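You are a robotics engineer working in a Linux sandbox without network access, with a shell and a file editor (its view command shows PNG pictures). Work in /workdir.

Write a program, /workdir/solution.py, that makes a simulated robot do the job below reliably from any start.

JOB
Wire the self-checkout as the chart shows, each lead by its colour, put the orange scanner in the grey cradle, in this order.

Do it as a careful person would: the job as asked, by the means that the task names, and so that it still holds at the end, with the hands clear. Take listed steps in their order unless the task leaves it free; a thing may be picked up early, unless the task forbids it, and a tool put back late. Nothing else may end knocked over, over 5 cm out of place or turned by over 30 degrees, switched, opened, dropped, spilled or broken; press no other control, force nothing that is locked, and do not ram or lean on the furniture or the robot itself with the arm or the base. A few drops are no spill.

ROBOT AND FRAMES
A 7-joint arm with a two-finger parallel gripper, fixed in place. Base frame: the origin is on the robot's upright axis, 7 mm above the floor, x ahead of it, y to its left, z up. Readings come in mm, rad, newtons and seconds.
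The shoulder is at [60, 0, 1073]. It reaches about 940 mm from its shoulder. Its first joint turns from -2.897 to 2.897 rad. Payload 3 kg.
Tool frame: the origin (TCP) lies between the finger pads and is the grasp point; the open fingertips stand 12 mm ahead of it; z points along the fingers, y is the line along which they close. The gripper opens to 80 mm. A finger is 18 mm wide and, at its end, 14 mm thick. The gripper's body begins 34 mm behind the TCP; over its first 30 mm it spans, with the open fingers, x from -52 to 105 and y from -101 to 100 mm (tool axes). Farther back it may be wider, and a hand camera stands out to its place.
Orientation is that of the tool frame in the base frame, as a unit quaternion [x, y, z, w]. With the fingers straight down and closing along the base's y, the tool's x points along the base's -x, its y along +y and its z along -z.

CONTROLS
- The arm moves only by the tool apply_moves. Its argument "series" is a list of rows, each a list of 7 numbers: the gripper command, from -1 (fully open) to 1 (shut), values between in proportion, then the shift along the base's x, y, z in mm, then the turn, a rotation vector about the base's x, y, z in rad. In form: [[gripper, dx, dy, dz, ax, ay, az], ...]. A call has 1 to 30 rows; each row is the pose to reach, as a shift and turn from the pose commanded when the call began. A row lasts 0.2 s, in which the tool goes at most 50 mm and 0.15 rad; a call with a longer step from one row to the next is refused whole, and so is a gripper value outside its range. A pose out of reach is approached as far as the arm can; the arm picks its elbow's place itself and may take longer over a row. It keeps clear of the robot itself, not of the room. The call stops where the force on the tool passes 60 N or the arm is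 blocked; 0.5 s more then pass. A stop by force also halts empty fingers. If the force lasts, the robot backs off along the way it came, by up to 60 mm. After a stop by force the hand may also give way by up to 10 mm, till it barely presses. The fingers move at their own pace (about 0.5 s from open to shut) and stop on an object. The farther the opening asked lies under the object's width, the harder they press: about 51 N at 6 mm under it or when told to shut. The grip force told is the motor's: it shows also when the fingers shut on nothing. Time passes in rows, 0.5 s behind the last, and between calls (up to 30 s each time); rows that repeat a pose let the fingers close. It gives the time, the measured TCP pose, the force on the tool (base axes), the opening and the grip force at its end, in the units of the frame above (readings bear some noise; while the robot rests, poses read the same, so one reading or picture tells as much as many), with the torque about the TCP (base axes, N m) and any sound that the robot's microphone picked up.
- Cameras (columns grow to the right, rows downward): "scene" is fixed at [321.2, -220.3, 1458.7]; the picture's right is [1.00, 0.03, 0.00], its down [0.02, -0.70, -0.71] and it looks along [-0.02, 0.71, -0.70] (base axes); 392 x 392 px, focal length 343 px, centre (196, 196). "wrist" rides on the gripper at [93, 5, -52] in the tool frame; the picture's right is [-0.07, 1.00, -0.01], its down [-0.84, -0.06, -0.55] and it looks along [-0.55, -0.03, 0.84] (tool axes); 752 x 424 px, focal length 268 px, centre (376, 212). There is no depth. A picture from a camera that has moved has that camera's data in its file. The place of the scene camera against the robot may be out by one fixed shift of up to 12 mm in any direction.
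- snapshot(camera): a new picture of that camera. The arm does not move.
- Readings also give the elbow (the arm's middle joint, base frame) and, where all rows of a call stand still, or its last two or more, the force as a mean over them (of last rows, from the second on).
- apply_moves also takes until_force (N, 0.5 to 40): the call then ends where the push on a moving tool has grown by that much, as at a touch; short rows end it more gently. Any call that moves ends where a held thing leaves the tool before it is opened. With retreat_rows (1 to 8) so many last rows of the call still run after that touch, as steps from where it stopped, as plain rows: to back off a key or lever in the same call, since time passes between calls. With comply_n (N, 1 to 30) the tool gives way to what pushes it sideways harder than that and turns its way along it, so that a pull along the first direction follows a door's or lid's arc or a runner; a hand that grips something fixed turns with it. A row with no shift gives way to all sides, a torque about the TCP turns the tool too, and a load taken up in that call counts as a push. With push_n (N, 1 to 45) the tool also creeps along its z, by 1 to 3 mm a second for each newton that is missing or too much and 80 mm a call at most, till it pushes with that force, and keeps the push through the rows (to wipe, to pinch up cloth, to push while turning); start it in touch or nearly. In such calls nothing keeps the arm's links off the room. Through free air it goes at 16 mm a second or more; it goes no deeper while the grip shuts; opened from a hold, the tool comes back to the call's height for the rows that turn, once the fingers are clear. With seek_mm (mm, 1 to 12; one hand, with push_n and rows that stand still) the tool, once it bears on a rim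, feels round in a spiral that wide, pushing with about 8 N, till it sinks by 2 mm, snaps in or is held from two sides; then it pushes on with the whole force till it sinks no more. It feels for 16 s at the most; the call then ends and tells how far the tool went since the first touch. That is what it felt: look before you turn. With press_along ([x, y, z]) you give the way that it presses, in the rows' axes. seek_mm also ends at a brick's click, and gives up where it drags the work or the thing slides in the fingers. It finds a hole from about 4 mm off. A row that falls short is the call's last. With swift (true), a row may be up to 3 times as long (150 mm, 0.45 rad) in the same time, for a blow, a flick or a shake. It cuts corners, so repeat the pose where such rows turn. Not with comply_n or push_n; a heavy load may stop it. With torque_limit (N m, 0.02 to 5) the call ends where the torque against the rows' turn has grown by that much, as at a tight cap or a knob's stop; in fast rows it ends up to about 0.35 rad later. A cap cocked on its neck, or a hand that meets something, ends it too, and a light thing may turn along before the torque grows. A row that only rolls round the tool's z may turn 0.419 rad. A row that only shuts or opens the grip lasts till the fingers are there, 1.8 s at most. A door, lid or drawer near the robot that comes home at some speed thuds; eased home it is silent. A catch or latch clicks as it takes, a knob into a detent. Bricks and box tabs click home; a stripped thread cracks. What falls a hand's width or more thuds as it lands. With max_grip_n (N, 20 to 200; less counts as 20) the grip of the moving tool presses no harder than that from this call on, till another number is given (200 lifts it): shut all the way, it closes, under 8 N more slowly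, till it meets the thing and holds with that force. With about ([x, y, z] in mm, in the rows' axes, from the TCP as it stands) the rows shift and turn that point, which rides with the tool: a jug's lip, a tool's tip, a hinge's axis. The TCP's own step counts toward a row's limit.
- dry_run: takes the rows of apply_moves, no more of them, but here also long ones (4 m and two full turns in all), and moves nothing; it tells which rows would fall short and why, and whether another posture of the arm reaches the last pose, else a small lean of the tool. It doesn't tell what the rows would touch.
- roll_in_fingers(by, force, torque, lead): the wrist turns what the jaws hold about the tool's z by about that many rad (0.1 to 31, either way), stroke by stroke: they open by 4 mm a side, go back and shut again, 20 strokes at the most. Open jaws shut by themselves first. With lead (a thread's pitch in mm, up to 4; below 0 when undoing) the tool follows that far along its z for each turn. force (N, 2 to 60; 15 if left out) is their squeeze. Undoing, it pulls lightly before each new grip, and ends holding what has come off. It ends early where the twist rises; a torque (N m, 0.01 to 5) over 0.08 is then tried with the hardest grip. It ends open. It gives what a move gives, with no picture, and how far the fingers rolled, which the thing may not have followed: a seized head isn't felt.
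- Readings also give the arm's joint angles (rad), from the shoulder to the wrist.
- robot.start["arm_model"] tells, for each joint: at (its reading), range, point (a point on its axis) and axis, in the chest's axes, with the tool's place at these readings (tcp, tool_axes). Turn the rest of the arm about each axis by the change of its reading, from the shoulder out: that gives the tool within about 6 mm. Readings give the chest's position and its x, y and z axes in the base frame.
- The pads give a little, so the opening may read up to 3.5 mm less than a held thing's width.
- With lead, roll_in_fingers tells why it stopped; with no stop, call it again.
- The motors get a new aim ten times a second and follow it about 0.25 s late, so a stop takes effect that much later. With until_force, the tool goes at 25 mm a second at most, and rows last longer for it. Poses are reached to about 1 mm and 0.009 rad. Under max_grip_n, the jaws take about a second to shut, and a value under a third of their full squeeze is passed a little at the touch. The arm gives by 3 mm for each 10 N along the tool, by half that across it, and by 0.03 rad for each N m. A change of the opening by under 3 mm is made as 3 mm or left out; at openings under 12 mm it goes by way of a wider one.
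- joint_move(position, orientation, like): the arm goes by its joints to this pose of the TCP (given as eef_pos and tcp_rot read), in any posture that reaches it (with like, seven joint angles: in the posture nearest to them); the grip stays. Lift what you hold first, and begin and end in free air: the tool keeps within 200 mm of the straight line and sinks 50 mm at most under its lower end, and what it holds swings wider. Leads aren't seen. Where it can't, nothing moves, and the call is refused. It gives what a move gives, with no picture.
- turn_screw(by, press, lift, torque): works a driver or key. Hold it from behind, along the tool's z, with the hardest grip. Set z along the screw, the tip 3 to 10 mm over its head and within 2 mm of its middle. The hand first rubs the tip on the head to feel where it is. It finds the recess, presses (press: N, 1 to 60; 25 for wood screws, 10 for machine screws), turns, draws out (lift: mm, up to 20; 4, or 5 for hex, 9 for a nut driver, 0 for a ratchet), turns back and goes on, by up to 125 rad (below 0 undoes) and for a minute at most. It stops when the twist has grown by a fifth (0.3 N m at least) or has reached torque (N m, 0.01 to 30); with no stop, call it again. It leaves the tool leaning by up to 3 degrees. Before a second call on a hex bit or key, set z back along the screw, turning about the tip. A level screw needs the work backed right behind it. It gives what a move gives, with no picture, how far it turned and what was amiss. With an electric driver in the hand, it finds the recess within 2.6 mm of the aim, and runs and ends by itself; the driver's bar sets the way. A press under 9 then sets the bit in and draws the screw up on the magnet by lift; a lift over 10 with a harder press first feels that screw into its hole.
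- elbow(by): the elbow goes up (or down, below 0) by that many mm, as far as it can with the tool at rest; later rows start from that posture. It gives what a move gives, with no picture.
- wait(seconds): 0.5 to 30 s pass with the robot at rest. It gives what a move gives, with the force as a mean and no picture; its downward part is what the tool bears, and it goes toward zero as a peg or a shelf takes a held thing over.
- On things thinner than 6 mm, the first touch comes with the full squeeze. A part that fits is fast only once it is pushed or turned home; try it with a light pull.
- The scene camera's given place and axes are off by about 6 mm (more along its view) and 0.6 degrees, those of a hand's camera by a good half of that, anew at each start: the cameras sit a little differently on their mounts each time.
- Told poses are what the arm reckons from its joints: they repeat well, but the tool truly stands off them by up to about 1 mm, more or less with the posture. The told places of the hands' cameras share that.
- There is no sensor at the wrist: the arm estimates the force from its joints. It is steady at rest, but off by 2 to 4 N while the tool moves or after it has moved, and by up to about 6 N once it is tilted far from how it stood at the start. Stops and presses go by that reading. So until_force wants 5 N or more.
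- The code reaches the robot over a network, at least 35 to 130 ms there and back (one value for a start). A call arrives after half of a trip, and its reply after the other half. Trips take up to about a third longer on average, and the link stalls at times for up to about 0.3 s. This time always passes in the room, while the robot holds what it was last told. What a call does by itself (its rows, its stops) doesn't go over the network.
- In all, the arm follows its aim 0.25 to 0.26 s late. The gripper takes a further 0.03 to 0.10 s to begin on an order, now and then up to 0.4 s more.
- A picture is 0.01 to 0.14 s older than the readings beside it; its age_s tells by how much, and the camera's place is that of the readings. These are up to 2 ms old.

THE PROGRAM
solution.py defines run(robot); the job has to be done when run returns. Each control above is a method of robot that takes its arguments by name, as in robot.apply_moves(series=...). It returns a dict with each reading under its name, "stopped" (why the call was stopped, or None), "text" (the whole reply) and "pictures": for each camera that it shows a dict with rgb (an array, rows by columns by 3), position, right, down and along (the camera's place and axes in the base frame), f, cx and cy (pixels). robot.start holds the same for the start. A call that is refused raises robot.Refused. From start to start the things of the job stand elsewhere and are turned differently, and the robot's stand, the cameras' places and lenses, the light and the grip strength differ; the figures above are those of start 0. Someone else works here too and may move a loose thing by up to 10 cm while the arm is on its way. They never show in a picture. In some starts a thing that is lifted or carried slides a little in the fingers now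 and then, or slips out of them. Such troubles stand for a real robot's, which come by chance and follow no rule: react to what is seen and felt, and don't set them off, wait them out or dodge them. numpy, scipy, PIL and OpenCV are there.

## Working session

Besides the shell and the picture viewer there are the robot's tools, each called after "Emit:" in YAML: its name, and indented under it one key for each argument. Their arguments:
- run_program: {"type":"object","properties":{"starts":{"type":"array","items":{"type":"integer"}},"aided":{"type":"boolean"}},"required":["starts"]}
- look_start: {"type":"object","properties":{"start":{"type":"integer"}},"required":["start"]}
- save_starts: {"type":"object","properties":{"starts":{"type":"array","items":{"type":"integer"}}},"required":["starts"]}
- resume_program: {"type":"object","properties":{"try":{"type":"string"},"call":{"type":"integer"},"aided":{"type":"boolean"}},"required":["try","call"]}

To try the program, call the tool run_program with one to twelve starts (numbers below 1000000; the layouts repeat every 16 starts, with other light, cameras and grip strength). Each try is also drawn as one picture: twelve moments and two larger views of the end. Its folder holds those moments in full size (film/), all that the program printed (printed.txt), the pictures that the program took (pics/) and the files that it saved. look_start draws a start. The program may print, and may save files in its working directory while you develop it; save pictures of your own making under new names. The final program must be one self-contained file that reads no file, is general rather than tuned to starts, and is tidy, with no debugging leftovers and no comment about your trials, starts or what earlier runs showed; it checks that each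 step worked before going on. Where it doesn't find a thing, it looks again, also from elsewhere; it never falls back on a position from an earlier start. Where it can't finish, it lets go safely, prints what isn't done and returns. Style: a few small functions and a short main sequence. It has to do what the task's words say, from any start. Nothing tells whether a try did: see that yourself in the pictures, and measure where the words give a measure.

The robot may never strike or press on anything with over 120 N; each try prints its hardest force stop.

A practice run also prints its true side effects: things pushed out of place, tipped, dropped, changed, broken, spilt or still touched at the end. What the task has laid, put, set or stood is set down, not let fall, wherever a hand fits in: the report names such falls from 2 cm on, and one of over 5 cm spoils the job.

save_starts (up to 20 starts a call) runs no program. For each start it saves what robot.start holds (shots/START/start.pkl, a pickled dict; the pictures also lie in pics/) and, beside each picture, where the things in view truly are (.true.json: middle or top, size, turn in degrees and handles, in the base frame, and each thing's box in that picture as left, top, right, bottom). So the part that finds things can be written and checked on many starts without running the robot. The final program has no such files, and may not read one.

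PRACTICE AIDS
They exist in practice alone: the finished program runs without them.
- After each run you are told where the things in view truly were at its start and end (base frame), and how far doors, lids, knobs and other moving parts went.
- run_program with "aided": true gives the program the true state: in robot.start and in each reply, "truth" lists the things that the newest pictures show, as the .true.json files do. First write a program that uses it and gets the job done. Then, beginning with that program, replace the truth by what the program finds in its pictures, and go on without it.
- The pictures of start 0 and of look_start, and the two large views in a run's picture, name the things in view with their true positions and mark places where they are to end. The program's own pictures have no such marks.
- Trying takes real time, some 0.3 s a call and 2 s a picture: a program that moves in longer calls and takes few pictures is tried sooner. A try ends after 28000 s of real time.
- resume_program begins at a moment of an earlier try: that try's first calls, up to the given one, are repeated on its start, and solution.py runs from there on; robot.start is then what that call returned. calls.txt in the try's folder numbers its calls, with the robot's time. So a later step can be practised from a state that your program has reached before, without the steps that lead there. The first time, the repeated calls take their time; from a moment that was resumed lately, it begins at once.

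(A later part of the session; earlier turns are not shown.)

```bash
cd /workdir && ls && wc -l src/* && cat src/a_base* src/b_arm* src/c_survey*
```

```text
data.py
dev.py
e1.py
ed.py
kept.py
kin.py
lg
lib.py
mk
mos.py
off.py
ov.py
pf.py
pics
pv.py
runs
shots
sm
solution.py
src
src_v1
start0
t1.py
t10.py
t2.py
t3.py
t4.py
t5.py
t6.py
t7.py
t8.py
t9.py
v
   70 src/a_base.py
  162 src/b_arm.py
  137 src/c_survey.py
  135 src/d_see.py
   67 src/dev_log.py
  191 src/e_bench.py
  174 src/f_plan.py
  351 src/g_act.py
   21 src/x1.py
   35 src/x2.py
   21 src/x3.py
   51 src/x4.py
 1415 total
"""Wire the self-checkout as its chart shows, then put the scanner in its cradle.

Lengths are in mm, angles in rad. The "bench" frame has its origin on the table
under the computer's middle socket, x along the row of devices to the right,
y into the sockets and z up.
"""
from collections import Counter, namedtuple
from functools import cache
from itertools import combinations, groupby, pairwise, product

import cv2
import numpy as np
from scipy import ndimage
from scipy.optimize import least_squares
from scipy.spatial.transform import Rotation

X, Y, Z = np.eye(3)
DEG = np.pi / 180


class Trouble(Exception):
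    """A step did not work."""


# ---------------------------------------------------------------- poses

def turn(vector):
    return cv2.Rodrigues(np.asarray(vector, float))[0]


def rotvec(matrix):
    return Rotation.from_matrix(matrix).as_rotvec()


def norm(vector):
    return np.linalg.norm(vector, axis=-1)


def heading(vector):
    return np.arctan2(vector[1], vector[0])


def wrap(angle):
    return (angle + np.pi) % (2 * np.pi) - np.pi


class Pose:
    """A rigid placement; calling it carries points into the outer frame."""

    def __init__(self, p=(0, 0, 0), R=np.eye(3)):
        self.p, self.R = np.array(p, float), np.array(R, float)

    def __call__(self, points):
        return np.asarray(points) @ self.R.T + self.p

    def __matmul__(self, other):
        return Pose(self(other.p), self.R @ other.R)

    def inv(self):
        return Pose(-self.p @ self.R, self.R.T)

    def shifted(self, by):
        return Pose(self.p + by, self.R)


def hand(yaw, tilt=0.0, lean=0.0):
    """Tool axes, fingers down: the camera's side faces yaw and the fingers tilt that way."""
    return turn(yaw * Z) @ turn(lean * X) @ turn(-tilt * Y) @ np.diag([1, -1, -1])


# ---------------------------------------------------------------- the arm

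class Picture:
    """A picture of the hand camera with the camera's pose."""

    def __init__(self, data, pose):
        self.rgb, self.f, self.pose = data["rgb"], data["f"], pose
        self.centre = np.array([data["cx"], data["cy"]]) - 0.5

    def pixels(self, points, pose=None):
        seen = (pose or self.pose).inv()(points)
        return seen[..., :2] / np.maximum(seen[..., 2:], 1) * self.f + self.centre

    def on_level(self, pixels, z):
        """Where the pixels' rays meet the level plane at height z."""
        flat = (np.asarray(pixels) - self.centre) / self.f
        rays = np.concatenate([flat, np.ones_like(flat[..., :1])], -1) @ self.pose.R.T
        return self.pose.p + rays * (z - self.pose.p[2]) / rays[..., 2:]

    def sample(self, image, grid, outside=0):
        """The image's values at a 2-D grid of points in space."""
        at = self.pixels(grid).astype(np.float32)
        return cv2.remap(image, at[..., 0], at[..., 1], cv2.INTER_LINEAR, borderValue=outside)


class Arm:
    """The robot, moved and read in a frame of choice (at first its base frame)."""

    def __init__(self, robot):
        self.robot, self.reading = robot, robot.start
        self.model = {key: np.array(value) for key, value in robot.start["arm_model"].items()}
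        self.chest = Pose(robot.start["chest position"], np.transpose(robot.start["chest axes"]))
        self.frame, self.camera_fix, self.opening, self.heard = Pose(), Pose(), 80, Counter()
        self.aim = self.pose
        self.mount = self.pose.inv() @ self.told_camera(robot.start["pictures"]["wrist"])

    @property
    def pose(self):
        R = Rotation.from_quat(self.reading["tcp_rot"]).as_matrix()
        return self.frame.inv() @ Pose(self.reading["eef_pos"], R)

    @property
    def width(self):
        return self.reading["grip_width"]

    @property
    def shoulder(self):
        return self.frame.inv()(self.chest(self.model["point"][0]))

    def told_camera(self, data):
        axes = np.column_stack([data["right"], data["down"], data["along"]])
        return self.frame.inv() @ Pose(data["position"], turn(rotvec(axes)))

    def look(self):
        data = self.robot.snapshot(camera="wrist")["pictures"]["wrist"]
        return Picture(data, self.told_camera(data) @ self.camera_fix)

    def aimed(self, target, R, distance):
        """The tool pose with axes R whose camera looks at the target from that far."""
        return Pose(target - R @ self.mount(distance * Z), R)

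    def kinematics(self, joints):
        """The tool's pose in the chest's frame, and its Jacobian."""
        link, points, axes = Pose(), [], []
        for angle, point, axis in zip(joints - self.model["at"], self.model["point"], self.model["axis"]):
            points.append(link(point))
            axes.append(link.R @ axis)
            R = turn(angle * axis)
            link = link @ Pose(point - R @ point, R)
        tool = link @ Pose(self.model["tcp"], self.model["tool_axes"].T)
        return tool, np.vstack([np.cross(axes, tool.p - points).T, np.transpose(axes)])

    def bearing_and_roll(self, pose):
        """About how far the first joint, and the last from the middle of its range, turn for the pose."""
        goal = self.chest.inv() @ self.frame @ pose
        bearing = heading(goal.p - self.model["point"][0])
        return bearing, wrap(bearing - heading(-goal.R[:, 0]) - self.model["range"][6].mean())

    def swing(self, start, goal):
        """The turn about the vertical between two poses, the way round that the wrist can go."""
        bearing, roll = np.subtract(self.bearing_and_roll(goal), self.bearing_and_roll(start))
        return bearing - roll

    def posture(self, pose, margin=0.12):
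        """Joint angles for the pose, elbow up and clear of the joints' ends, or None."""
        goal = self.chest.inv() @ self.frame @ pose
        low, high = (self.model["range"] + [margin, -margin]).T
        low[3] = 0.6
        bearing, roll = self.bearing_and_roll(pose)
        liked = np.clip([bearing, 0.6, 0, 2.1, 0, 0.4, roll + (low[6] + high[6]) / 2], low + 0.2, high - 0.2)
        weight, ease = np.repeat([1, 200], 3), np.array([0.3, 0.1, 1, 0.1, 0.5, 0.1, 0.3])

        def misfit(joints):
            tool = self.kinematics(joints)[0]
            return weight * np.r_[tool.p - goal.p, rotvec(tool.R @ goal.R.T)]

        fit = least_squares(
            lambda q: np.r_[misfit(q), ease * (q - liked)], liked,
            lambda q: np.vstack([weight[:, None] * self.kinematics(q)[1], np.diag(ease)]),
            bounds=(low, high), max_nfev=60, ftol=1e-3)
        return fit.x if norm(misfit(fit.x)) < 0.5 else None

    def reaches(self, *poses):
        return all(self.posture(pose) is not None for pose in poses)

    def call(self, control, path, **arguments):
        """Run a control along the path and note the pose it leaves commanded; tells whether it got to the end."""
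        try:
            self.reading = control(**arguments)
        except self.robot.Refused as refusal:
            raise Trouble(f"a move was refused ({refusal})")
        text = self.reading["text"]
        self.heard.update(text.partition("heard:")[2].partition("\n")[0].replace(",", " ").split())
        arrived = not self.reading["stopped"] and "out of reach" not in text
        self.aim = path[-1] if arrived else self.frame @ self.pose
        if "on the row's line" in text:
            line = [Pose(p, last.R) for first, last in pairwise(path) for p in np.linspace(first.p, last.p, 20)]
            self.aim = min(line, key=lambda pose: norm(pose.p - self.aim.p))
        return arrived

    def travel(self, pose):
        """Go through free air by the joints, into an easy posture; where they find no way, go straight."""
        joints, goal, start = self.posture(pose), self.frame @ pose, self.pose
        if joints is None:
            raise Trouble("a pose is out of reach")
        try:
            arrived = self.call(self.robot.joint_move, [goal], position=goal.p.tolist(), like=joints.tolist(),
                                orientation=Rotation.from_matrix(goal.R).as_quat().tolist())
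        except Trouble:
            arrived = self.move(Pose((start.p + pose.p) / 2, turn(self.swing(start, pose) / 2 * Z) @ start.R), pose)
        if not arrived:
            raise Trouble("the arm was stopped on its way")
        if norm(self.pose.p - pose.p) > 1.5:
            print("   OFF", self.pose.p - pose.p, rotvec(self.pose.R @ pose.R.T) / DEG)  # DEV
            self.move(pose)

    def move(self, *poses, step=40, rest=0, **options):
        """Go straight from pose to pose, by at most step a row; tells whether it ran to the end."""
        path = [self.aim]
        for pose in poses:
            last, goal = path[-1], self.frame @ pose
            shift, swing = goal.p - last.p, rotvec(goal.R @ last.R.T)
            count = int(max(norm(shift) / step, norm(swing) / 0.13)) + 1
            path += [Pose(last.p + part * shift, turn(part * swing) @ last.R) for part in np.arange(1, count + 1) / count]
        path += path[-1:] * rest
        for first in range(0, len(path) - 1, 30):
            start, *stretch = path[first:first + 31]
            rows = [[1 - self.opening / 40, *(pose.p - start.p), *rotvec(pose.R @ start.R.T)] for pose in stretch]
            if not self.call(self.robot.apply_moves, [start, *stretch], series=np.array(rows).tolist(), **options):
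                return False
        return True

    def go(self, *poses, **options):
        """A move that has to run to its end."""
        if not self.move(*poses, **options):
            raise Trouble(f"a move ended early ({self.reading['stopped']})")

    def grip(self, opening, **options):
        self.opening = opening
        return self.move(self.frame.inv() @ self.aim, **options)


# ---------------------------------------------------------------- the row of devices

SOCKETS = ("printer", "reader", "port 1", "port 2", "port 3", "port 4", "port 5", "card terminal", "router")
SOCKET_SPACING = np.array([-345, -200, -80, -40, 0, 40, 80, 200, 345])  # about where to search
SOCKET_HEIGHT, DIGIT_HEIGHT = 30, 50


def plane_grid(origin, across, down, xs, ys):
    return origin + xs[None, :, None] * across + ys[:, None, None] * down


def digit_spots(picture):
    """Pixels of small lime spots on a dark ground."""
    rgb = cv2.GaussianBlur(picture.rgb.astype(np.float32), (0, 0), 1)
    red, green, blue = cv2.split(rgb)
    lime = cv2.morphologyEx(np.minimum(green, 1.4 * red) - blue, cv2.MORPH_TOPHAT, np.ones((21, 21)))
    count, labels, stats, centres = cv2.connectedComponentsWithStats(np.uint8((lime > 16) & (green > 0.75 * red)))
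    spots, usual = [], np.median(green)
    for (x, y, w, h, area), centre in zip(stats[1:], centres[1:]):
        around = green[max(y - 4, 0):y + h + 4, max(x - 4, 0):x + w + 4]
        if 4 <= area < 900 and max(w, h) < 50 and np.percentile(around, 45) < 0.62 * usual:
            spots.append(centre)
    return np.reshape(spots, (-1, 2))


def bench_from_digits(picture):
    """The bench frame, roughly, from the computer's five evenly spaced port numbers; or None."""
    eye = picture.pose.p
    spots = picture.on_level(digit_spots(picture), eye[2] - 1) - eye
    best, least = None, 0.03
    for first, last in combinations(spots, 2):
        span = norm(last - first)
        gaps = norm(np.linspace(first, last, 5)[:, None] - spots) / span
        row, misfit = spots[gaps.argmin(1)], gaps.min(1).max()
        middle = row.mean(0) * np.ptp(SOCKET_SPACING[2:7]) / span
        if misfit < least and 100 < norm(middle) < 900:
            right = (last - first) * np.sign(np.cross(last - first, middle)[2])
            best, least = Pose(eye + middle - DIGIT_HEIGHT * Z, turn(heading(right) * Z)), misfit
    return best


def front_view(arm, x, swing, tilt, distance):
    """A picture of the devices' fronts, from the robot's side."""
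    arm.travel(arm.aimed([x, 0, SOCKET_HEIGHT], hand((swing - 90) * DEG, -tilt * DEG), distance))
    return arm.look()


def find_bench(arm):
    """Look around, first where the scene camera points, till the computer is seen."""
    scene, height = arm.robot.start["pictures"]["scene"], arm.shoulder[2] - 60
    watched = scene["position"] + scene["along"] * (height - 180 - scene["position"][2]) / scene["along"][2]
    for reach in (450, 550, 380):
        for offset in (0, -20, 20, -45, 45, -80, 80):
            bearing = heading(watched - arm.shoulder) + offset * DEG
            place = (arm.shoulder + turn(bearing * Z) @ X * reach) * [1, 1, 0] + height * Z
            try:
                arm.travel(Pose(place, hand(bearing + np.pi, -12 * DEG)))
                arm.frame = bench_from_digits(arm.look()) or Pose()
                if arm.frame.p.any():
                    closer = bench_from_digits(front_view(arm, 0, 0, 15, 270))
                    if closer:
                        arm.frame = arm.frame @ closer
                        return
            except Trouble:
                pass
            arm.frame = Pose()
    raise Trouble("the computer was not found")


def socket_pattern(tall, ground, pitch):
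    """A dark slot with a bright rim on a face of that brightness."""
    x, z = np.meshgrid(np.arange(-10, 10.01, pitch), np.arange(-7.5, 7.51, pitch))
    out = np.maximum(abs(x) - 6.9, abs(z) - (4.9 if tall else 3.1))
    return cv2.GaussianBlur(np.float32(np.interp(out, [-0.5, -0.25, 0.25, 0.5], [0, 1, 1, ground])), (0, 0), 0.6 / pitch)


def spot_socket(picture, index, near, reach):
    """The pixel of the socket that lies about there, or None."""
    pitch = 0.25
    xs, zs = (np.arange(-half, half + 0.01, pitch) for half in (reach + 10, reach / 2 + 7.5))
    pixel = picture.pixels(near)
    if (abs(pixel - picture.centre) > picture.centre - 15).any() or norm(near - picture.pose.p) > 300:
        return None
    grey = np.sqrt(picture.rgb.astype(np.float32).mean(2) + picture.rgb.min(2))
    face = cv2.GaussianBlur(picture.sample(grey, plane_grid(near, X, Z, xs, zs)), (0, 0), 1)
    tall = SOCKETS[index] in ("port 5", "router")
    match = np.max([cv2.matchTemplate(face, socket_pattern(tall, ground, pitch), cv2.TM_CCOEFF_NORMED)
                    for ground in (0, 0.15, 0.4, 1.2)], 0)
    if match.max() < 0.7:
        return None
    row, column = ndimage.center_of_mass(np.maximum(match - match.max() + 0.04, 0))
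    return picture.pixels(near + (column * pitch - reach) * X + (row * pitch - reach / 2) * Z)


def adjust(sightings, expected):
    """Fit the sockets' places and the hand camera's mounting error to all sightings."""
    def unpack(values):
        return Pose(values[:3], turn(values[3:6] / 200)), expected + values[6:].reshape(-1, 3)

    def misfit(values):
        fix, sockets = unpack(values)
        errors = [picture.pixels(sockets[index], picture.pose @ fix) - pixel for picture, index, pixel in sightings]
        return np.r_[np.ravel(errors), 0.04 * values[:6], 0.01 * values[6:]]

    fit = least_squares(misfit, np.zeros(6 + expected.size), loss="soft_l1", f_scale=0.3)
    return *unpack(fit.x), norm(fit.fun[:2 * len(sightings)].reshape(-1, 2))


def survey(arm):
    """Measure all sockets, calibrate the hand camera on them and settle the bench frame."""
    expected = np.array([[x, 0.0, SOCKET_HEIGHT] for x in SOCKET_SPACING])
    views = [(0, 0, -8, 175), (0, 50, 12, 175), (-270, 28, 18, 190), (-270, -22, 18, 190), (-110, 0, 20, 190),
             (0, 0, 27, 170), (0, -50, 12, 175), (270, -28, 18, 190), (270, 22, 18, 190), (110, 0, 20, 190)]
    sightings = []
    for change in (0, 12, -12):
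        for x, swing, tilt, distance in views:
            try:
                picture = front_view(arm, x, swing + change, tilt, distance + abs(change))
            except Trouble as trouble:
                print("view", x, swing, tilt, trouble)  # DEV
                continue
            spots = [spot_socket(picture, index, near, 18) for index, near in enumerate(expected)]
            sightings += [(picture, index, spot) for index, spot in enumerate(spots) if spot is not None]
        errors = adjust(sightings, expected)[2]
        print("sight", [(s[1], round(e, 1)) for s, e in zip(sightings, errors.tolist())])  # DEV
        sightings = [sighting for sighting, error in zip(sightings, errors) if error < 1.5]
        if np.bincount([index for _, index, _ in sightings], minlength=len(SOCKETS)).min() >= 2:
            break
    else:
        raise Trouble("not all sockets were found")
    arm.camera_fix, sockets, _ = adjust(sightings, expected)
    slope = np.polyfit(sockets[:, 0], sockets[:, 1], 1)[0]
    settled = Pose(sockets[2:7].mean(0) - SOCKET_HEIGHT * Z, turn(np.arctan(slope) * Z))
    arm.frame = arm.frame @ settled
    return settled.inv()(sockets)
```

```bash
cd /workdir && cat src/g_act*
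```

```text
# ---------------------------------------------------------------- handling

def raised(pose, height=HOVER):
    return pose.shifted(max(height - pose.p[2], 0) * Z)


def lower(arm, pose, allowed):
    """Go down to the pose by feel; the fingers may bear on something up to so far above it."""
    arm.go(pose.shifted(26 * Z))
    if not arm.move(pose, step=3, until_force=7) and arm.pose.p[2] - pose.p[2] > allowed:
        raise Trouble("the fingers came down on something")


def let_go(arm, opening):
    arm.grip(opening)
    arm.move(arm.pose.shifted(30 * Z), raised(arm.pose.shifted(40 * Z)), step=20)


def shove(arm, start, end):
    arm.grip(0)
    arm.travel(raised(start))
    lower(arm, start, 6)
    arm.move(arm.pose.shifted(end.p - start.p), step=5, until_force=12)
    arm.go(arm.pose.shifted((start.p - end.p) * 4 / norm(start.p - end.p)), raised(arm.pose), step=25)


def drag(arm, start, end):
    """Pinch a cable, lift it over what lies about, and lay it down elsewhere."""
    arm.grip(PINCH)
    arm.travel(raised(start))
    lower(arm, start, 2.5)
    arm.grip(0)
    if not 1 < arm.width < 7:
        arm.grip(PINCH)
        raise Trouble("the fingers did not shut on the cable alone")
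    shift = end.p - start.p
    lift, inward = (24 + norm(shift) ** 2 / 800) * Z, max(shift[1], 0) * Y
    if not arm.move(start.shifted(0.3 * shift + 0.6 * inward + lift), end.shifted(lift), step=5, until_force=12):
        raise Trouble("the lead is caught")
    arm.move(end.shifted(3 * Z), step=5, until_force=7)
    let_go(arm, PINCH)


def set_down(arm, place):
    """Lower what is held till it stands and let it go; tells whether the tool got down to the place."""
    if arm.move(place.shifted(16 * Z), step=5, until_force=9):
        arm.move(place.shifted(-9 * Z), step=2, until_force=6)
    print("SETDOWN", arm.pose.p - place.p)  # DEV
    above = arm.pose.p[2] - place.p[2]
    let_go(arm, max(arm.width + 10, 32))
    return above < 4.5


def lay_at(arm, spot, swing=0):
    """Put what is held down at the spot or as near as its cable lets it, turned by as much of the swing as can be."""
    start = raised(arm.pose, 65)
    ends = [Pose([*spot[:2], start.p[2]], turn(part * swing * Z) @ start.R) for part in (1, 0.75, 0.5, 0)]
    arm.move(start, next((end for end in ends if workable(arm, start, end)), ends[-1]), step=10, until_force=10)
    set_down(arm, tips_at(arm.pose.p, 6, arm.pose.R))


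def grasp(bench, colour, thing, hold):
    """From above the thing, go down and shut the fingers on it, gently at first."""
    arm = bench.arm
    lower(arm, thing @ hold.tool.shifted(hold.entry * X), 1.5)
    if hold.entry:
        arm.go(thing @ hold.tool, step=3, until_force=8)
    shut = arm.grip(0, max_grip_n=20)
    _, flat, on_its_side = abs(arm.width + 0.9 - 2 * HALF[colour]) < 1.2
    if shut and flat and arm.grip(0, max_grip_n=200):
        return
    print("WIDTH", arm.width * 10)  # DEV
    if on_its_side and bench.filled(colour):
        # Stretched out from its plugged end, the cable loses the twist that holds the plug on its side.
        x = bench.sockets[bench.filled(colour)[0]][0]
        lay_at(arm, [x - 495 * np.sign(x), -185], wrap(heading(-x * X) - heading(thing.R[:, 0])))
    arm.grip(max(arm.opening, hold.opening), max_grip_n=200)
    raise Trouble(f"the fingers did not shut squarely on the {colour} thing")


def pick(bench, colour, thing, hold):
    """Take the thing, after a last look at it, and lift it a little."""
    arm = bench.arm
    bench.touched.append(thing.p)
    arm.grip(hold.opening)
    arm.travel(raised(thing @ hold.tool))
    view = bench.view()
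    seen, score = view.fit(colour, thing)
    moved = thing.inv()(seen.p)
    dev_truth(arm, "hover", colour, seen, score)  # DEV
    dev_keep(arm, view, "hover", colour, seen)  # DEV
    if score < SURE or norm(moved) > 9:
        raise Trouble(f"the {colour} thing is no longer where it was seen")
    seen = seen @ Pose(-moved * X)  # along the slanting view, the look from above is the better
    grasp(bench, colour, seen, hold)
    for draw in hold.draws:
        arm.move(seen @ hold.tool.shifted(draw * X + 3 * Z), step=5, until_force=10)
    arm.go(arm.pose.shifted(35 * Z), step=12)
    if arm.width < 8:
        raise Trouble(f"the {colour} thing has slipped out")


def carry(arm, goal, height):
    """Bring what is held to the goal at that height, turning it late and in front of the devices."""
    start = arm.pose
    first, last = (np.array([pose.p[0], min(pose.p[1], -85), height]) for pose in (start, goal))
    swing = arm.swing(start, goal)
    tilt = rotvec((turn(swing * Z) @ start.R).T @ goal.R)
    path = [Pose(first + gone * (last - first), turn(turned * swing * Z) @ start.R @ turn(gone * tilt))
            for gone, turned in ((0, 0), (0.5, 0.25), (0.85, 0.6), (1, 1))]
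    if not arm.move(*path, goal, step=20):
        if arm.reading["stopped"]:
            raise Trouble(f"the carrying was {arm.reading['stopped']}")
        arm.travel(goal)
    if arm.width < 8:
        raise Trouble("the thing has slipped out")


def held_now(bench, colour, tool):
    """The tool's pose on the held thing, which may have slid; the surer the camera is of that, the more it counts."""
    arm, view, sharp = bench.arm, bench.view(), colour != SCANNER
    expected = arm.pose @ tool.inv()
    unmoved = view.fit(colour, expected, (0.7, 0.6, 0.5, 0.01, 0.015, 0.01), sharp)[1]
    seen, score = view.fit(colour, expected, (6, 0.6, 3, 0.01, 0.15 if sharp else 0.05, 0.01), sharp)
    dev_truth(arm, "expected", colour, expected, unmoved)  # DEV
    dev_truth(arm, "held", colour, seen, score)  # DEV
    dev_keep(arm, view, "held", colour, expected)  # DEV
    if score < SURE:
        raise Trouble(f"the {colour} thing sits badly in the fingers")
    slid, trust = expected.inv() @ seen, np.interp(score - unmoved, (0.02, 0.18), (0, 1))
    if trust > 0.3: print("SLID", slid.p * trust, rotvec(slid.R)[1] / DEG * trust)  # DEV
    return Pose(trust * slid.p * [1, 0, 1], turn(trust * rotvec(slid.R) * Y)).inv() @ tool


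def free_hand(bench):
    """After trouble: put down what is still held and lift the hand."""
    arm = bench.arm
    if arm.opening == 0 and arm.width > 8:
        kind, wish = SCANNER if arm.width > 30 else LEADS[0], [0.8 * arm.pose.p[0], -130]
        lay_at(arm, bench.overview.free_spot(kind, wish, heading(arm.pose.R[:, 0])).p)
    elif arm.opening == 0 and arm.width > 1:
        arm.grip(PINCH)
    arm.move(raised(arm.pose), step=20)


# ---------------------------------------------------------------- the leads

def push_home(arm, colour, seat, tool):
    """Push the held plug in: feel for the socket if it meets the rim, rock it if it sticks. Tells whether it snapped."""
    snaps, home, inward = arm.heard["snap"], seat @ tool, (arm.frame.R @ Y).tolist()

    def sticks():
        return arm.heard["snap"] == snaps and -3 < home.p[1] - arm.pose.p[1] < TIP[colour] - 1.5

    arm.move(home, step=1.5, until_force=9)
    if home.p[1] - arm.pose.p[1] > TIP[colour] - 3:
        arm.move(arm.pose, rest=3, push_n=12, seek_mm=4, press_along=inward)
        home = Pose(arm.pose.p + (home.p[1] - arm.pose.p[1]) * Y, home.R)
    if sticks():
        arm.move(home.shifted(6 * Y), step=1.5, until_force=32)
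    for force, angle in ((45, 0), (30, 6), (45, 3)):
        if sticks():
            mouth = Pose(seat(HALF[colour][0] * X))
            rocked = [mouth @ Pose(R=turn(way * angle * DEG * X)) @ mouth.inv() @ arm.pose for way in (0.5, 1, 0, -1, -0.5, 0)]
            arm.move(*rocked, push_n=force, press_along=inward)
            print("ROCK", force, arm.pose.p - home.p)  # DEV
    arm.move(arm.pose)
    print("PUSH", arm.pose.p - home.p, arm.heard["snap"] - snaps)  # DEV
    return arm.heard["snap"] > snaps


def plug_in(bench, colour, planned, socket):
    arm, seat = bench.arm, bench.seat(socket)
    carry(arm, (seat @ planned).shifted(30 * Z - 40 * Y), min(80 + 0.15 * norm(seat.p - arm.pose.p), 140))
    for _ in range(2):
        tool = held_now(bench, colour, planned)
        if not fits([seat @ tool], 2 * HALF[colour][1], bench.housings, -1):
            break
        ready = (seat @ tool).shifted(-(TIP[colour] + 4) * Y)
        arm.go(ready.shifted(14 * Z - 4 * Y), step=20)
        arm.go(ready, step=4, until_force=8)
        if push_home(arm, colour, seat, tool):
            bench.plugged[socket] = colour
            return let_go(arm, 2 * HALF[colour][1] + 5)
        arm.move(arm.pose.shifted(-20 * Y), arm.pose.shifted(20 * Z - 35 * Y), step=3, until_force=35)
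    raise Trouble(f"the {colour} plug did not snap into the {socket}")


def plugs_in_turn(bench, plugs, sockets):
    """Pairs of plug and socket, those first that keep the lead from crossing itself."""
    left = sum(plug.R[:, 1] for plug in plugs)
    plugs = sorted(plugs, key=lambda plug: -plug.p @ left)
    if len(plugs) == 1:
        sockets = sorted(sockets, key=lambda socket: norm(bench.sockets[socket] - plugs[0].p))
    return sorted(product(plugs, sockets), key=lambda pair: (plugs.index(pair[0]) != sockets.index(pair[1]), -pair[0].p[1]))


def lost_end(scene, colour, seat):
    """The cable from where it goes out of sight back to its socket, and a guess at its loose plug's place."""
    cable = scene.trace(colour, seat)[::-1]
    if len(cable) < 8:
        raise Trouble(f"the loose end of the {colour} lead is not found")
    onward = -Y if cable[0, 1] < scene.bench.edge + 25 else (cable[0] - cable[1]) / CABLE_STEP
    print("FETCH", len(cable), cable[0])  # DEV
    beyond = cable[0] + np.outer((3, 2, 1), onward) * CABLE_STEP
    return np.vstack([beyond, cable]), cable[0] + onward * (CABLE_LENGTH + 20 - len(cable) * CABLE_STEP)


def tow(bench, colour, plugs):
    """Take a lead by its cable and tow one of these plugs, or else its unseen loose end, into the open."""
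    marks = plugs or [bench.seat(socket) for socket in bench.filled(colour)]
    if not marks:
        raise Trouble(f"the {colour} lead is not found")
    bench.look_down(marks[0].p[0], -220, 310)
    scene = Scene(bench)
    ends = [(scene.trace(colour, plug), plug.p) for plug in plugs] or [lost_end(scene, colour, marks[0])]
    start, end = plan_drag(scene, colour, ends)
    bench.touched.append(start.p)
    drag(bench.arm, start, end)


def wire_step(bench, colour, tries):
    """Plug in one end of a lead or, where neither can be taken as it lies, tow one into the open."""
    empty, stuck = bench.empty(colour), []
    plugs = bench.scene.things[colour][:len(empty)]
    about_to_fall = [plug for plug in plugs if plug.p[1] < bench.edge + 50 and tries < 3]
    for plug, socket in plugs_in_turn(bench, plugs, empty):
        if plug not in (about_to_fall or plugs):
            continue
        print("NEXT", colour, plug.p, round(heading(plug.R[:, 0]) / DEG), socket, "t", bench.arm.reading["t"])  # DEV
        if plug := bench.look_closer(colour, plug):
            if hold := plan_hold(bench.scene, colour, plug, bench.seat(socket), tries):
                pick(bench, colour, plug, hold)
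                return plug_in(bench, colour, hold.tool, socket)
            stuck.append(plug)
    tow(bench, colour, stuck[:2])


def check_plugs(bench):
    """Look at the filled sockets, and strike out those whose plug is not there."""
    for x in (-270, 0, 270):
        bench.look_down(x, -120, 200)
        view = bench.view()
        for socket, colour in list(bench.plugged.items()):
            seat = bench.seat(socket)
            if abs(seat.p[0] - x) < 135:
                seen, score = view.fit(colour, seat, (3, 1, 0, 0, 0, 0.03))
                dev_truth(bench.arm, "check " + socket + str((seen.p - seat.p).round(1)), colour, seat, score)  # DEV
                if score < 0.3:
                    del bench.plugged[socket]


# ---------------------------------------------------------------- the scanner

def move_scanner(bench, scanner, goal, tries):
    """Lay the scanner at the goal and tell whether it sits; where it can't be taken, push it into the open."""
    arm = bench.arm
    if not scanner:
        raise Trouble("the scanner is no longer where it was seen")
    for scanner.R in sorted([scanner.R, scanner.R @ turn(np.pi * Z)], key=lambda R: -R[:, 0] @ goal.R[:, 0]):
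        if hold := plan_hold(bench.scene, SCANNER, scanner, goal, tries):
            pick(bench, SCANNER, scanner, hold)
            over = (goal @ hold.tool).shifted(25 * Z)
            carry(arm, raised(over, 65).shifted(min(-90 - over.p[1], 0) * Y), max(arm.pose.p[2], 65))
            place = goal @ held_now(bench, SCANNER, hold.tool)
            arm.go(place.shifted(25 * Z + (arm.pose.p - place.p) * Y), place.shifted(25 * Z), step=20)
            return set_down(arm, place)
    start, end = plan_shove(bench.scene, scanner)
    bench.touched.append(start.p)
    shove(arm, start, end)
    return False


def off_cradle(bench):
    """How far the scanner lies off the middle of its cradle."""
    goal = bench.cradled()
    bench.arm.travel(bench.arm.aimed(goal.p, hand(90 * DEG, 35 * DEG), 200))
    seen, score = bench.view().fit(SCANNER, goal, (6, 3, 0, 0, 0, 0.1))
    dev_truth(bench.arm, "cradled", SCANNER, seen, score)  # DEV
    print("CRADLE", (seen.p - goal.p)[:2].round(1), round(score, 2))  # DEV
    if score < SURE:
        raise Trouble("the scanner is not found")
    return seen.p - goal.p


def scanner_step(bench, tries):
    """Lay the scanner in its cradle, from the table or from where it sits askew; tells whether it is in."""
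    goal = bench.cradled() @ Pose(1.5 * Z, turn(4 * DEG * X))  # the lean keeps the hand off the printer
    loose = bench.scene.things[SCANNER]
    scanner = bench.look_closer(SCANNER, loose[0]) if loose else goal.shifted(off_cradle(bench) + 2 * Z)
    return move_scanner(bench, scanner, goal, tries) and norm(off_cradle(bench)) < 7


# ---------------------------------------------------------------- the job

def undone(bench):
    """The leads that are still to be plugged in, from right to left, and then the scanner."""
    leads = [colour for socket, colour in reversed(bench.wiring.items()) if socket.startswith("port")]
    return [colour for colour in leads if bench.empty(colour)] + [SCANNER] * (not bench.scanner_in)


def step(bench, colour, tries):
    """One step of the work on a thing; a scanner that lies before the sockets is first laid aside."""
    scene = bench.search(colour, len(bench.empty(colour)) or 1)
    in_the_way = [scanner for scanner in scene.things[SCANNER] if scanner(corners(HALF[SCANNER]))[:, 1].max() > -60]
    if colour == SCANNER:
        bench.scanner_in = scanner_step(bench, tries)
    elif in_the_way and tries < 6:
        aside = scene.free_spot(SCANNER, [0, bench.edge], 0, in_the_way[0])
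        move_scanner(bench, bench.look_closer(SCANNER, in_the_way[0]), aside, tries)
    else:
        wire_step(bench, colour, tries)


def work(bench):
    """Do step after step, checking each, till all is done; a lead that resists waits till the others are in."""
    tries = Counter()
    for _ in range(70):
        todo = [colour for colour in undone(bench) if tries[colour] < 16]
        if not todo:
            return
        colour, filled = min(todo, key=lambda colour: (colour == SCANNER, tries[colour] // 10)), len(bench.plugged)
        try:
            step(bench, colour, tries[colour] % 10)
        except Trouble as trouble:
            print("Trying again:", trouble)
            free_hand(bench)
        tries[colour] += 1
        if len(bench.plugged) > filled:
            tries[colour], bench.touched = 0, []
        if bench.arm.heard.pop("pop", 0) or filled < len(bench.plugged) == len(bench.wiring):
            check_plugs(bench)


def run(robot):
    robot = Logged(robot)  # DEV
    arm = Arm(robot)
    robot.arm = arm  # DEV
    try:
        if dev_resume(arm): return  # DEV
        bench = Bench(arm)
        dev_cal(bench)  # DEV
        bench.wiring = read_chart(bench)
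        work(bench)
        bench.look_down(0, -220, 330)
        dev_end(bench, bench.wiring, bench.scanner_in)  # DEV
        for colour in undone(bench):
            print("Not done:", "the scanner is not in its cradle" if colour == SCANNER else f"the {colour} lead is not plugged in")
    except Trouble as trouble:
        print("Not done:", trouble)
        let_go(arm, 80)
```

```bash
cd /workdir && cat src/d_see* src/e_bench*
```

```text
# ---------------------------------------------------------------- seeing plugs and the scanner

# Things go by their colour. Each has its x along its length, a plug's toward its metal tip.
SCANNER = "orange"
LEADS = ("blue", "yellow", "red", "green")
HUES = {"blue": 110, "yellow": 293, "red": 350, "green": 232, "orange": 328}
HALF = dict(zip(HUES, np.array([(16, 8.5, 7), (16, 9, 6), (16, 9, 6), (16, 9, 6), (52, 22, 13)])))
TIP = {"blue": 13, "yellow": 9, "red": 9, "green": 9, "orange": 0}
TIP_TOP = {"blue": 4, "yellow": 3, "red": 3, "green": 3, "orange": 2}  # where the colour ends on the front
SURE = 0.45  # the least match of a thing that is there


def lattice(xs, ys, zs):
    return np.array(list(product(xs, ys, zs)), float)


def corners(half):
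    return lattice(*np.outer(half, (-1, 1)))


def lying(colour, place, yaw):
    return Pose([place[0], place[1], HALF[colour][2]], turn(yaw * Z))


def chroma(rgb):
    """Hue and strength of colour as one complex number, whatever the brightness."""
    red, green, blue = np.moveaxis(np.float32(rgb), -1, 0)
    return (red - green + 1j * (blue - green)) / ((red + green + blue) / 3 + 15)


class Palette:
    """The colours of the table and the things in today's light, learnt from pixels of the table top."""

    def __init__(self, pixels):
        self.table, self.hues = np.median(pixels, (0, 1)), np.array(list(HUES.values())) * DEG
        tints = self.tints(pixels)
        tints = tints[abs(tints) > 0.45]
        for _ in range(4):
            nearest = abs(wrap(np.angle(tints)[:, None] - self.hues)).argmin(1)
            self.hues = np.angle([tints[nearest == k].sum() + np.exp(1j * hue) for k, hue in enumerate(self.hues)])

    def tints(self, rgb):
        return chroma(rgb) - chroma(self.table)

    def masks(self, rgb):
        """For each colour, how far (0 to 1) each pixel has it."""
        tints = self.tints(cv2.GaussianBlur(rgb, (0, 0), 0.8))
        off = abs(wrap(np.angle(tints) - np.float32(self.hues)[:, None, None]))
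        fits = (off == off.min(0)) & (off < 40 * DEG)
        return {colour: np.float32(np.clip(abs(tints) / (0.24 if colour == "blue" else 0.38) - 0.5, 0, 1) * fit)
                for colour, fit in zip(HUES, fits)}


@cache
def edge_points(colour):
    """Along a body's rounded edges: the rounding's centre and radius, the direction and the two faces."""
    edges = []
    for axis, a, b in product(range(3), (-1, 1), (-1, 1)):
        line, first, second = np.roll(np.eye(3), -axis, 0) * [[1], [a], [b]]
        corner = first + second
        for part in (np.linspace(-0.7, 0.7, 9), (-0.65, -0.5, 0.5, 0.65), (-0.4, 0, 0.4))[axis]:
            radius = 7 if colour == SCANNER else 2 + 2 * corner[0]
            centre = (part * line + corner) * HALF[colour] - radius * corner
            if corner[0] > 0 > corner[2]:
                centre, radius = [HALF[colour][0], centre[1], TIP_TOP[colour]], 0
            edges.append((centre, [radius] * 3, line, first, second))
    return np.swapaxes(edges, 0, 1)


class View:
    """A picture sorted into the things' colours."""

    def __init__(self, picture, palette):
        self.picture, self.masks = picture, palette.masks(picture.rgb)

    def shows(self, colour, points):
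        return self.picture.sample(self.masks[colour], points)

    def match(self, colour, places, axes, sharp=False):
        """How well the thing's outline fits the picture in each of many poses (1 at best)."""
        def shown(local, image=self.masks[colour]):
            return np.float32(self.picture.sample(image, local @ axes.transpose(0, 2, 1) + places[:, None]))

        def step(by, *image):
            return shown(centres + (radii - by) * out, *image) - shown(centres + (radii + by) * out, *image)

        centres, radii, lines, first, second = edge_points(colour)
        rays = np.einsum("nji,nj->ni", axes, self.picture.pose.p - places)[:, None] - centres
        out = np.cross(lines, rays)
        faces = np.sign((rays * first).sum(2)) + np.sign((rays * second).sum(2))
        outline, crease = (faces == 0) * norm(out), (faces > 0) * (radii[:, 0] == 0)
        out *= (np.sign((out * (first + second)).sum(2)) / norm(out))[..., None]
        score = np.average(step(1) + step(3), 1, outline) / 2
        if sharp:
            abrupt = norm(step(0.35, self.picture.rgb)) / (norm(step(1.2, self.picture.rgb)) + 15)
            return 0.3 * score + 0.9 * (np.minimum(abrupt, 1) * (outline + crease)).sum(1) / ((outline + crease).sum(1) + 6)
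        if colour == SCANNER:
            return score
        cable, beyond = (shown(lattice(end * np.array([19, 22, 25, 28]), [0], [0])).mean(1) for end in (-1, 1.2))
        body = shown(lattice([-10, -5, 0, 5, 10], [-3, 3], [0])).mean(1)
        return 0.75 * score + 0.25 * (cable - 0.5 * beyond) + 0.5 * (body - 1)

    def fit(self, colour, pose, spread=(3, 3, 0, 0, 0, 0.1), sharp=False):
        """The best pose near the given one, and its match; spread is along and about the thing's axes."""
        noise, mean, scatter = np.random.default_rng(0), np.zeros(6), np.eye(6)
        count, rounds = (600, 14) if sharp else (100, 6)
        for _ in range(rounds):
            trials = noise.multivariate_normal(mean, scatter, count) * np.sign(spread)
            shifts, turns = np.hsplit(trials * spread, 2)
            scores = self.match(colour, pose(shifts), pose.R @ Rotation.from_rotvec(turns).as_matrix(), sharp)
            best = trials[np.argsort(0.003 * norm(trials) ** 2 - scores)[:count // 10]]
            mean, scatter = best.mean(0), (best - mean).T @ (best - mean) / len(best)
        shift, twist = np.split(mean * spread, 2)
        return pose @ Pose(shift, turn(twist)), scores.max()

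    def find(self, colour, edge):
        """The poses of that colour's things between the table's edge and the devices, the surest first."""
        half = HALF[colour]
        grid = plane_grid(half[2] * Z, X, Y, np.arange(-650, 650, half[1] / 4), np.arange(edge + 4, 0, half[1] / 4))
        cover = cv2.blur(self.shows(colour, grid), (7, 7))
        seeds = grid[::2, ::2][cover[::2, ::2] > 0.7][:400]
        if not len(seeds):
            return []
        yaws, found, kept = np.arange(0, 360, 15) * DEG, [], []
        scores = np.array([self.match(colour, seeds, np.tile(turn(yaw * Z), (len(seeds), 1, 1))) for yaw in yaws])
        while scores.max() > 0.15 and len(found) < 8:
            way, seed = np.unravel_index(scores.argmax(), scores.shape)
            found.append(self.fit(colour, lying(colour, seeds[seed], yaws[way]), [half[1] / 3] * 2 + [0, 0, 0, 0.15]))
            scores[np.ix_(abs(wrap(yaws - yaws[way])) < 0.8, norm(seeds - seeds[seed]) < 1.3 * half[1])] = 0
        for pose, score in sorted(found, key=lambda item: -item[1]):
            if score > SURE and pose.p[1] < -8 and all((abs(other.inv()(pose.p)) > 1.6 * half).any() for other in kept):
                pose.score = score  # DEV
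                kept.append(pose)
        return kept

# ---------------------------------------------------------------- the bench

# Room to keep out of, by the socket it is measured from: half width, front, back, height.
HOUSINGS = (("printer", 49, 0, 130, 84), ("printer", 45, 30, 125, 106), ("reader", 34, 0, 130, 56),
            ("port 3", 103, 0, 130, 64), ("port 3", 95, 8, 122, 68), ("port 3", 300, 160, 300, 280),
            ("card terminal", 34, 0, 115, 52), ("router", 55, 0, 85, 46), ("router", 43, 66, 80, 150))
CRADLE_FROM_READER = np.array([0, 65.5, 16])
HOVER = 100
CABLE_LENGTH, CABLE_STEP = 530, 8


class Bench:
    """What has been measured of the work place, and which sockets are filled."""

    def __init__(self, arm):
        find_bench(arm)
        self.arm, self.sockets = arm, dict(zip(SOCKETS, survey(arm)))
        self.wiring, self.plugged, self.scanner_in, self.touched = {}, {}, False, []
        self.housings = [(Pose([self.sockets[name][0], (front + back) / 2, 0]), np.array([half, (back - front) / 2, top]))
                         for name, half, front, back, top in HOUSINGS]
        self.look_down(0, -270, 330)
        picture, ys = arm.look(), np.arange(-30, -420, -2.0)
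        top = picture.sample(picture.rgb, plane_grid(0, X, Y, np.arange(-320, 320, 2.0), ys))
        self.palette = Palette(top[ys > -270])
        beyond = (abs(self.palette.tints(top)) > 0.2) | ~top.any(2)
        self.edge = ys[np.argmax((beyond.mean(1) > 0.6) | (ys == ys[-1]))]
        self.scene = self.overview = Scene(self)
        self.feel_table()

    def feel_table(self):
        """Put the frame's origin at the height where the fingertips meet the table."""
        arm, spot = self.arm, self.scene.free_spot(LEADS[0], [0, -150], -90 * DEG)
        touch = Pose([*spot.p[:2], FINGERTIP], hand(-90 * DEG))
        arm.grip(0)
        arm.travel(touch.shifted(HOVER * Z))
        arm.go(touch.shifted(28 * Z))
        if arm.move(touch.shifted(6 * Z), step=5, until_force=7):
            arm.move(touch.shifted(-7 * Z), step=1, until_force=6)
        error = arm.pose.p[2] - FINGERTIP
        print("TABLE", error, "edge", self.edge, "hues", self.palette.hues / DEG % 360)  # DEV
        if abs(error) < 3:
            arm.frame = arm.frame.shifted(error * Z)
            arm.camera_fix = arm.camera_fix.shifted(-error * arm.mount.R[2])
        arm.go(touch.shifted(HOVER * Z))

    def look_down(self, x, y, height):
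        """Bring the camera over that point, or as near as it gets, on the robot's side of the hand."""
        for part, tilt in product((1, 0.8, 0.6), (15, 22, 8, 0)):
            pose = self.arm.aimed(np.array([part * x, min(y, -120), height]), hand(-90 * DEG, tilt * DEG), 0)
            if self.arm.reaches(pose):
                break
        self.arm.travel(pose)

    def view(self):
        return View(self.arm.look(), self.palette)

    def search(self, colour, count=1):
        """Look over the table, from one place after another, till so many loose things of a colour show."""
        scenes = []
        for x, y in ((0, -220), (-250, -220), (250, -220)):
            self.look_down(x, y, 330)
            scenes.append(Scene(self))
            if len(scenes[-1].things[colour]) >= count:
                break
        self.scene = self.overview = max(scenes, key=lambda scene: len(scene.things[colour]))
        return self.scene

    def look_closer(self, colour, thing):
        """Look anew from just above a thing; gives its pose if it is still there."""
        self.look_down(thing.p[0], thing.p[1] - 25, 210)
        self.scene = Scene(self)
        near = [other for other in self.scene.things[colour] if norm(other.p - thing.p) < 25]
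        return min(near, key=lambda other: norm(other.p - thing.p), default=None)

    def filled(self, colour):
        return [socket for socket, lead in self.plugged.items() if lead == colour]

    def empty(self, colour):
        return [socket for socket, lead in self.wiring.items() if lead == colour and socket not in self.plugged]

    def tries_at(self, place):
        """How often the fingers have gone down about there to tow or push something."""
        return sum(norm((place - earlier)[:2]) < 20 for earlier in self.touched)

    def seat(self, socket):
        """The pose of a plug that is home."""
        return Pose(self.sockets[socket] - HALF["red"][0] * Y, turn(90 * DEG * Z))

    def cradled(self):
        """The pose of the scanner in its cradle."""
        return Pose(self.sockets["reader"] + CRADLE_FROM_READER + HALF[SCANNER][2] * Z, turn(90 * DEG * Z))


class Scene:
    """The loose things and the cables in a new picture."""

    def __init__(self, bench):
        self.bench, self.view = bench, bench.view()
        self.picture, masks = self.view.picture, self.view.masks
        for socket, colour in bench.plugged.items():
            masks[colour] = self.without(masks[colour], colour, bench.seat(socket))
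        self.things = {colour: self.view.find(colour, bench.edge)[:1 if colour == SCANNER else 2] for colour in HUES}
        ys = self.picture.on_level(np.dstack(np.indices(masks[SCANNER].shape)[::-1]), 0)[..., 1]
        self.masks = {colour: mask * (ys > bench.edge + 4) * (ys < 0) for colour, mask in masks.items()}
        dev_scene(self)  # DEV

    def without(self, mask, colour, thing):
        outline = cv2.convexHull(np.int32(np.rint(self.picture.pixels(thing(corners(HALF[colour] + 1.5))))))
        return cv2.fillConvexPoly(mask.copy(), outline, 0)

    def obstacles(self, but=None):
        """Boxes round all that the hand must not meet."""
        bodies = [(colour, thing) for colour in HUES for thing in self.things[colour]
                  if not but or norm(thing.p - but.p) > 8]
        bodies += [(colour, self.bench.seat(socket)) for socket, colour in self.bench.plugged.items()]
        return (self.bench.housings + [(pose, HALF[colour] - 1) for colour, pose in bodies]
                + [(pose, np.array([26, 4, 3])) for _, pose in bodies])

    def clutter(self, colour=None, thing=None):
        """A mask of all cables and things, but for this thing's body or, with no thing, all of this colour."""
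        masks = [mask for other, mask in self.masks.items() if other != colour]
        if thing is not None:
            masks.append(self.without(self.masks[colour], colour, thing))
        return np.float32(np.max(masks, 0) > 0.6)

    def cover(self, mask, points, unseen=0.5):
        """How much of each set of points the mask covers."""
        return self.picture.sample(mask, np.array(points, ndmin=3), unseen).mean(1).squeeze()

    def awkwardness(self, places):
        """How far these places lie outside the part of the table where the hand has room all round."""
        x, y = places[..., 0], places[..., 1]
        return np.maximum(np.maximum(y + 120, self.bench.edge + 70 - y), 0) + np.maximum(abs(x) - 340, 0)

    def free_spot(self, colour, wish, yaw, thing=None):
        """A pose on the table near the wish, with room round it for the fingers."""
        length, width, _ = HALF[colour] + 25
        patch = lattice(np.linspace(-length, length, 21), np.linspace(-width, width, 15), [6]) @ turn(yaw * Z).T
        places = lattice(np.arange(-420, 421, 15), np.arange(self.bench.edge + 70, -length - 60, 15), [0])
        clutter = self.clutter(colour, thing) if thing else self.clutter()
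        cost = 2500 * self.cover(clutter, places[:, None] + patch) + norm(places[:, :2] - wish)
        return lying(colour, places[cost.argmin()], yaw)

    def trace(self, colour, plug):
        """Points along the cable from a plug's back, as far as it shows on the table."""
        mask = cv2.GaussianBlur(np.maximum(self.masks[colour], 0.3 * self.clutter(colour)), (0, 0), 1.5)
        kinks, curves, _ = lattice(np.linspace(-0.6, 0.6, 13), np.linspace(-0.24, 0.24, 13), [0]).T
        points, way = [self.picture.on_level(self.picture.pixels(plug(-20 * X)), 3)], heading(-plug.R[:, 0])
        while len(points) * CABLE_STEP < CABLE_LENGTH:
            ways = way + kinks[:, None] + curves[:, None] * np.arange(9)
            ahead = points[-1] + np.cumsum(np.dstack([np.cos(ways), np.sin(ways), 0 * ways]), 1) * CABLE_STEP / 2
            scores = self.cover(mask, ahead, 0) - 0.1 * abs(kinks) - 0.3 * abs(curves)
            if scores.max() < 0.2:
                break
            points.append(ahead[scores.argmax(), 1])
            way = ways[scores.argmax(), 2]
        return np.array(points)


def wiring_on_line(colours):
    """The wiring, if a line of colour names crosses each of the chart's wires at both its ends; else None."""
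    runs = [(colour, np.mean([at for at, _ in run])) for colour, run in groupby(enumerate(colours), lambda item: item[1])
            if colour]
    names, at = [colour for colour, _ in runs], np.array([at for _, at in runs])
    if len(runs) != 8 or not set(names[2:6]) == set(names[:2] + names[6:]) == set(LEADS):
        return None
    places = np.interp(at, at[[0, 1, 6, 7]], SOCKET_SPACING[[0, 1, 7, 8]])
    off = abs(places[:, None] - SOCKET_SPACING)
    return tuple(zip(np.take(SOCKETS, off.argmin(1)).tolist(), names)) if off.min(1).max() < 14 else None


def read_chart(bench):
    """The colour of the lead for each socket, as most lines across the chart tell it."""
    bench.arm.grip(80)
    for x, tilt in ((0, 30), (60, 38), (-60, 38), (0, 45)):
        pose = bench.arm.aimed(np.array([x, 150, 110]), hand(-90 * DEG, -tilt * DEG), 330)
        if not bench.arm.reaches(pose):
            continue
        bench.arm.travel(pose)
        view, votes = bench.view(), Counter()
        for yaw in np.arange(-16, 17, 4) * DEG:
            lines = plane_grid(200 * Y, turn(yaw * Z) @ X, Z, np.arange(-260.0, 260), np.arange(40, 200, 2.0))
            shown = np.array([cv2.blur(view.shows(colour, lines), (3, 1)) for colour in LEADS])
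            votes.update(map(wiring_on_line, np.where(shown.max(0) > 0.8, np.take(LEADS, shown.argmax(0)), "").tolist()))
        del votes[None]
        print("CHART", votes.most_common(2))  # DEV
        if votes.total() >= 3:
            return dict(votes.most_common(1)[0][0])
    raise Trouble("the chart could not be read")
```

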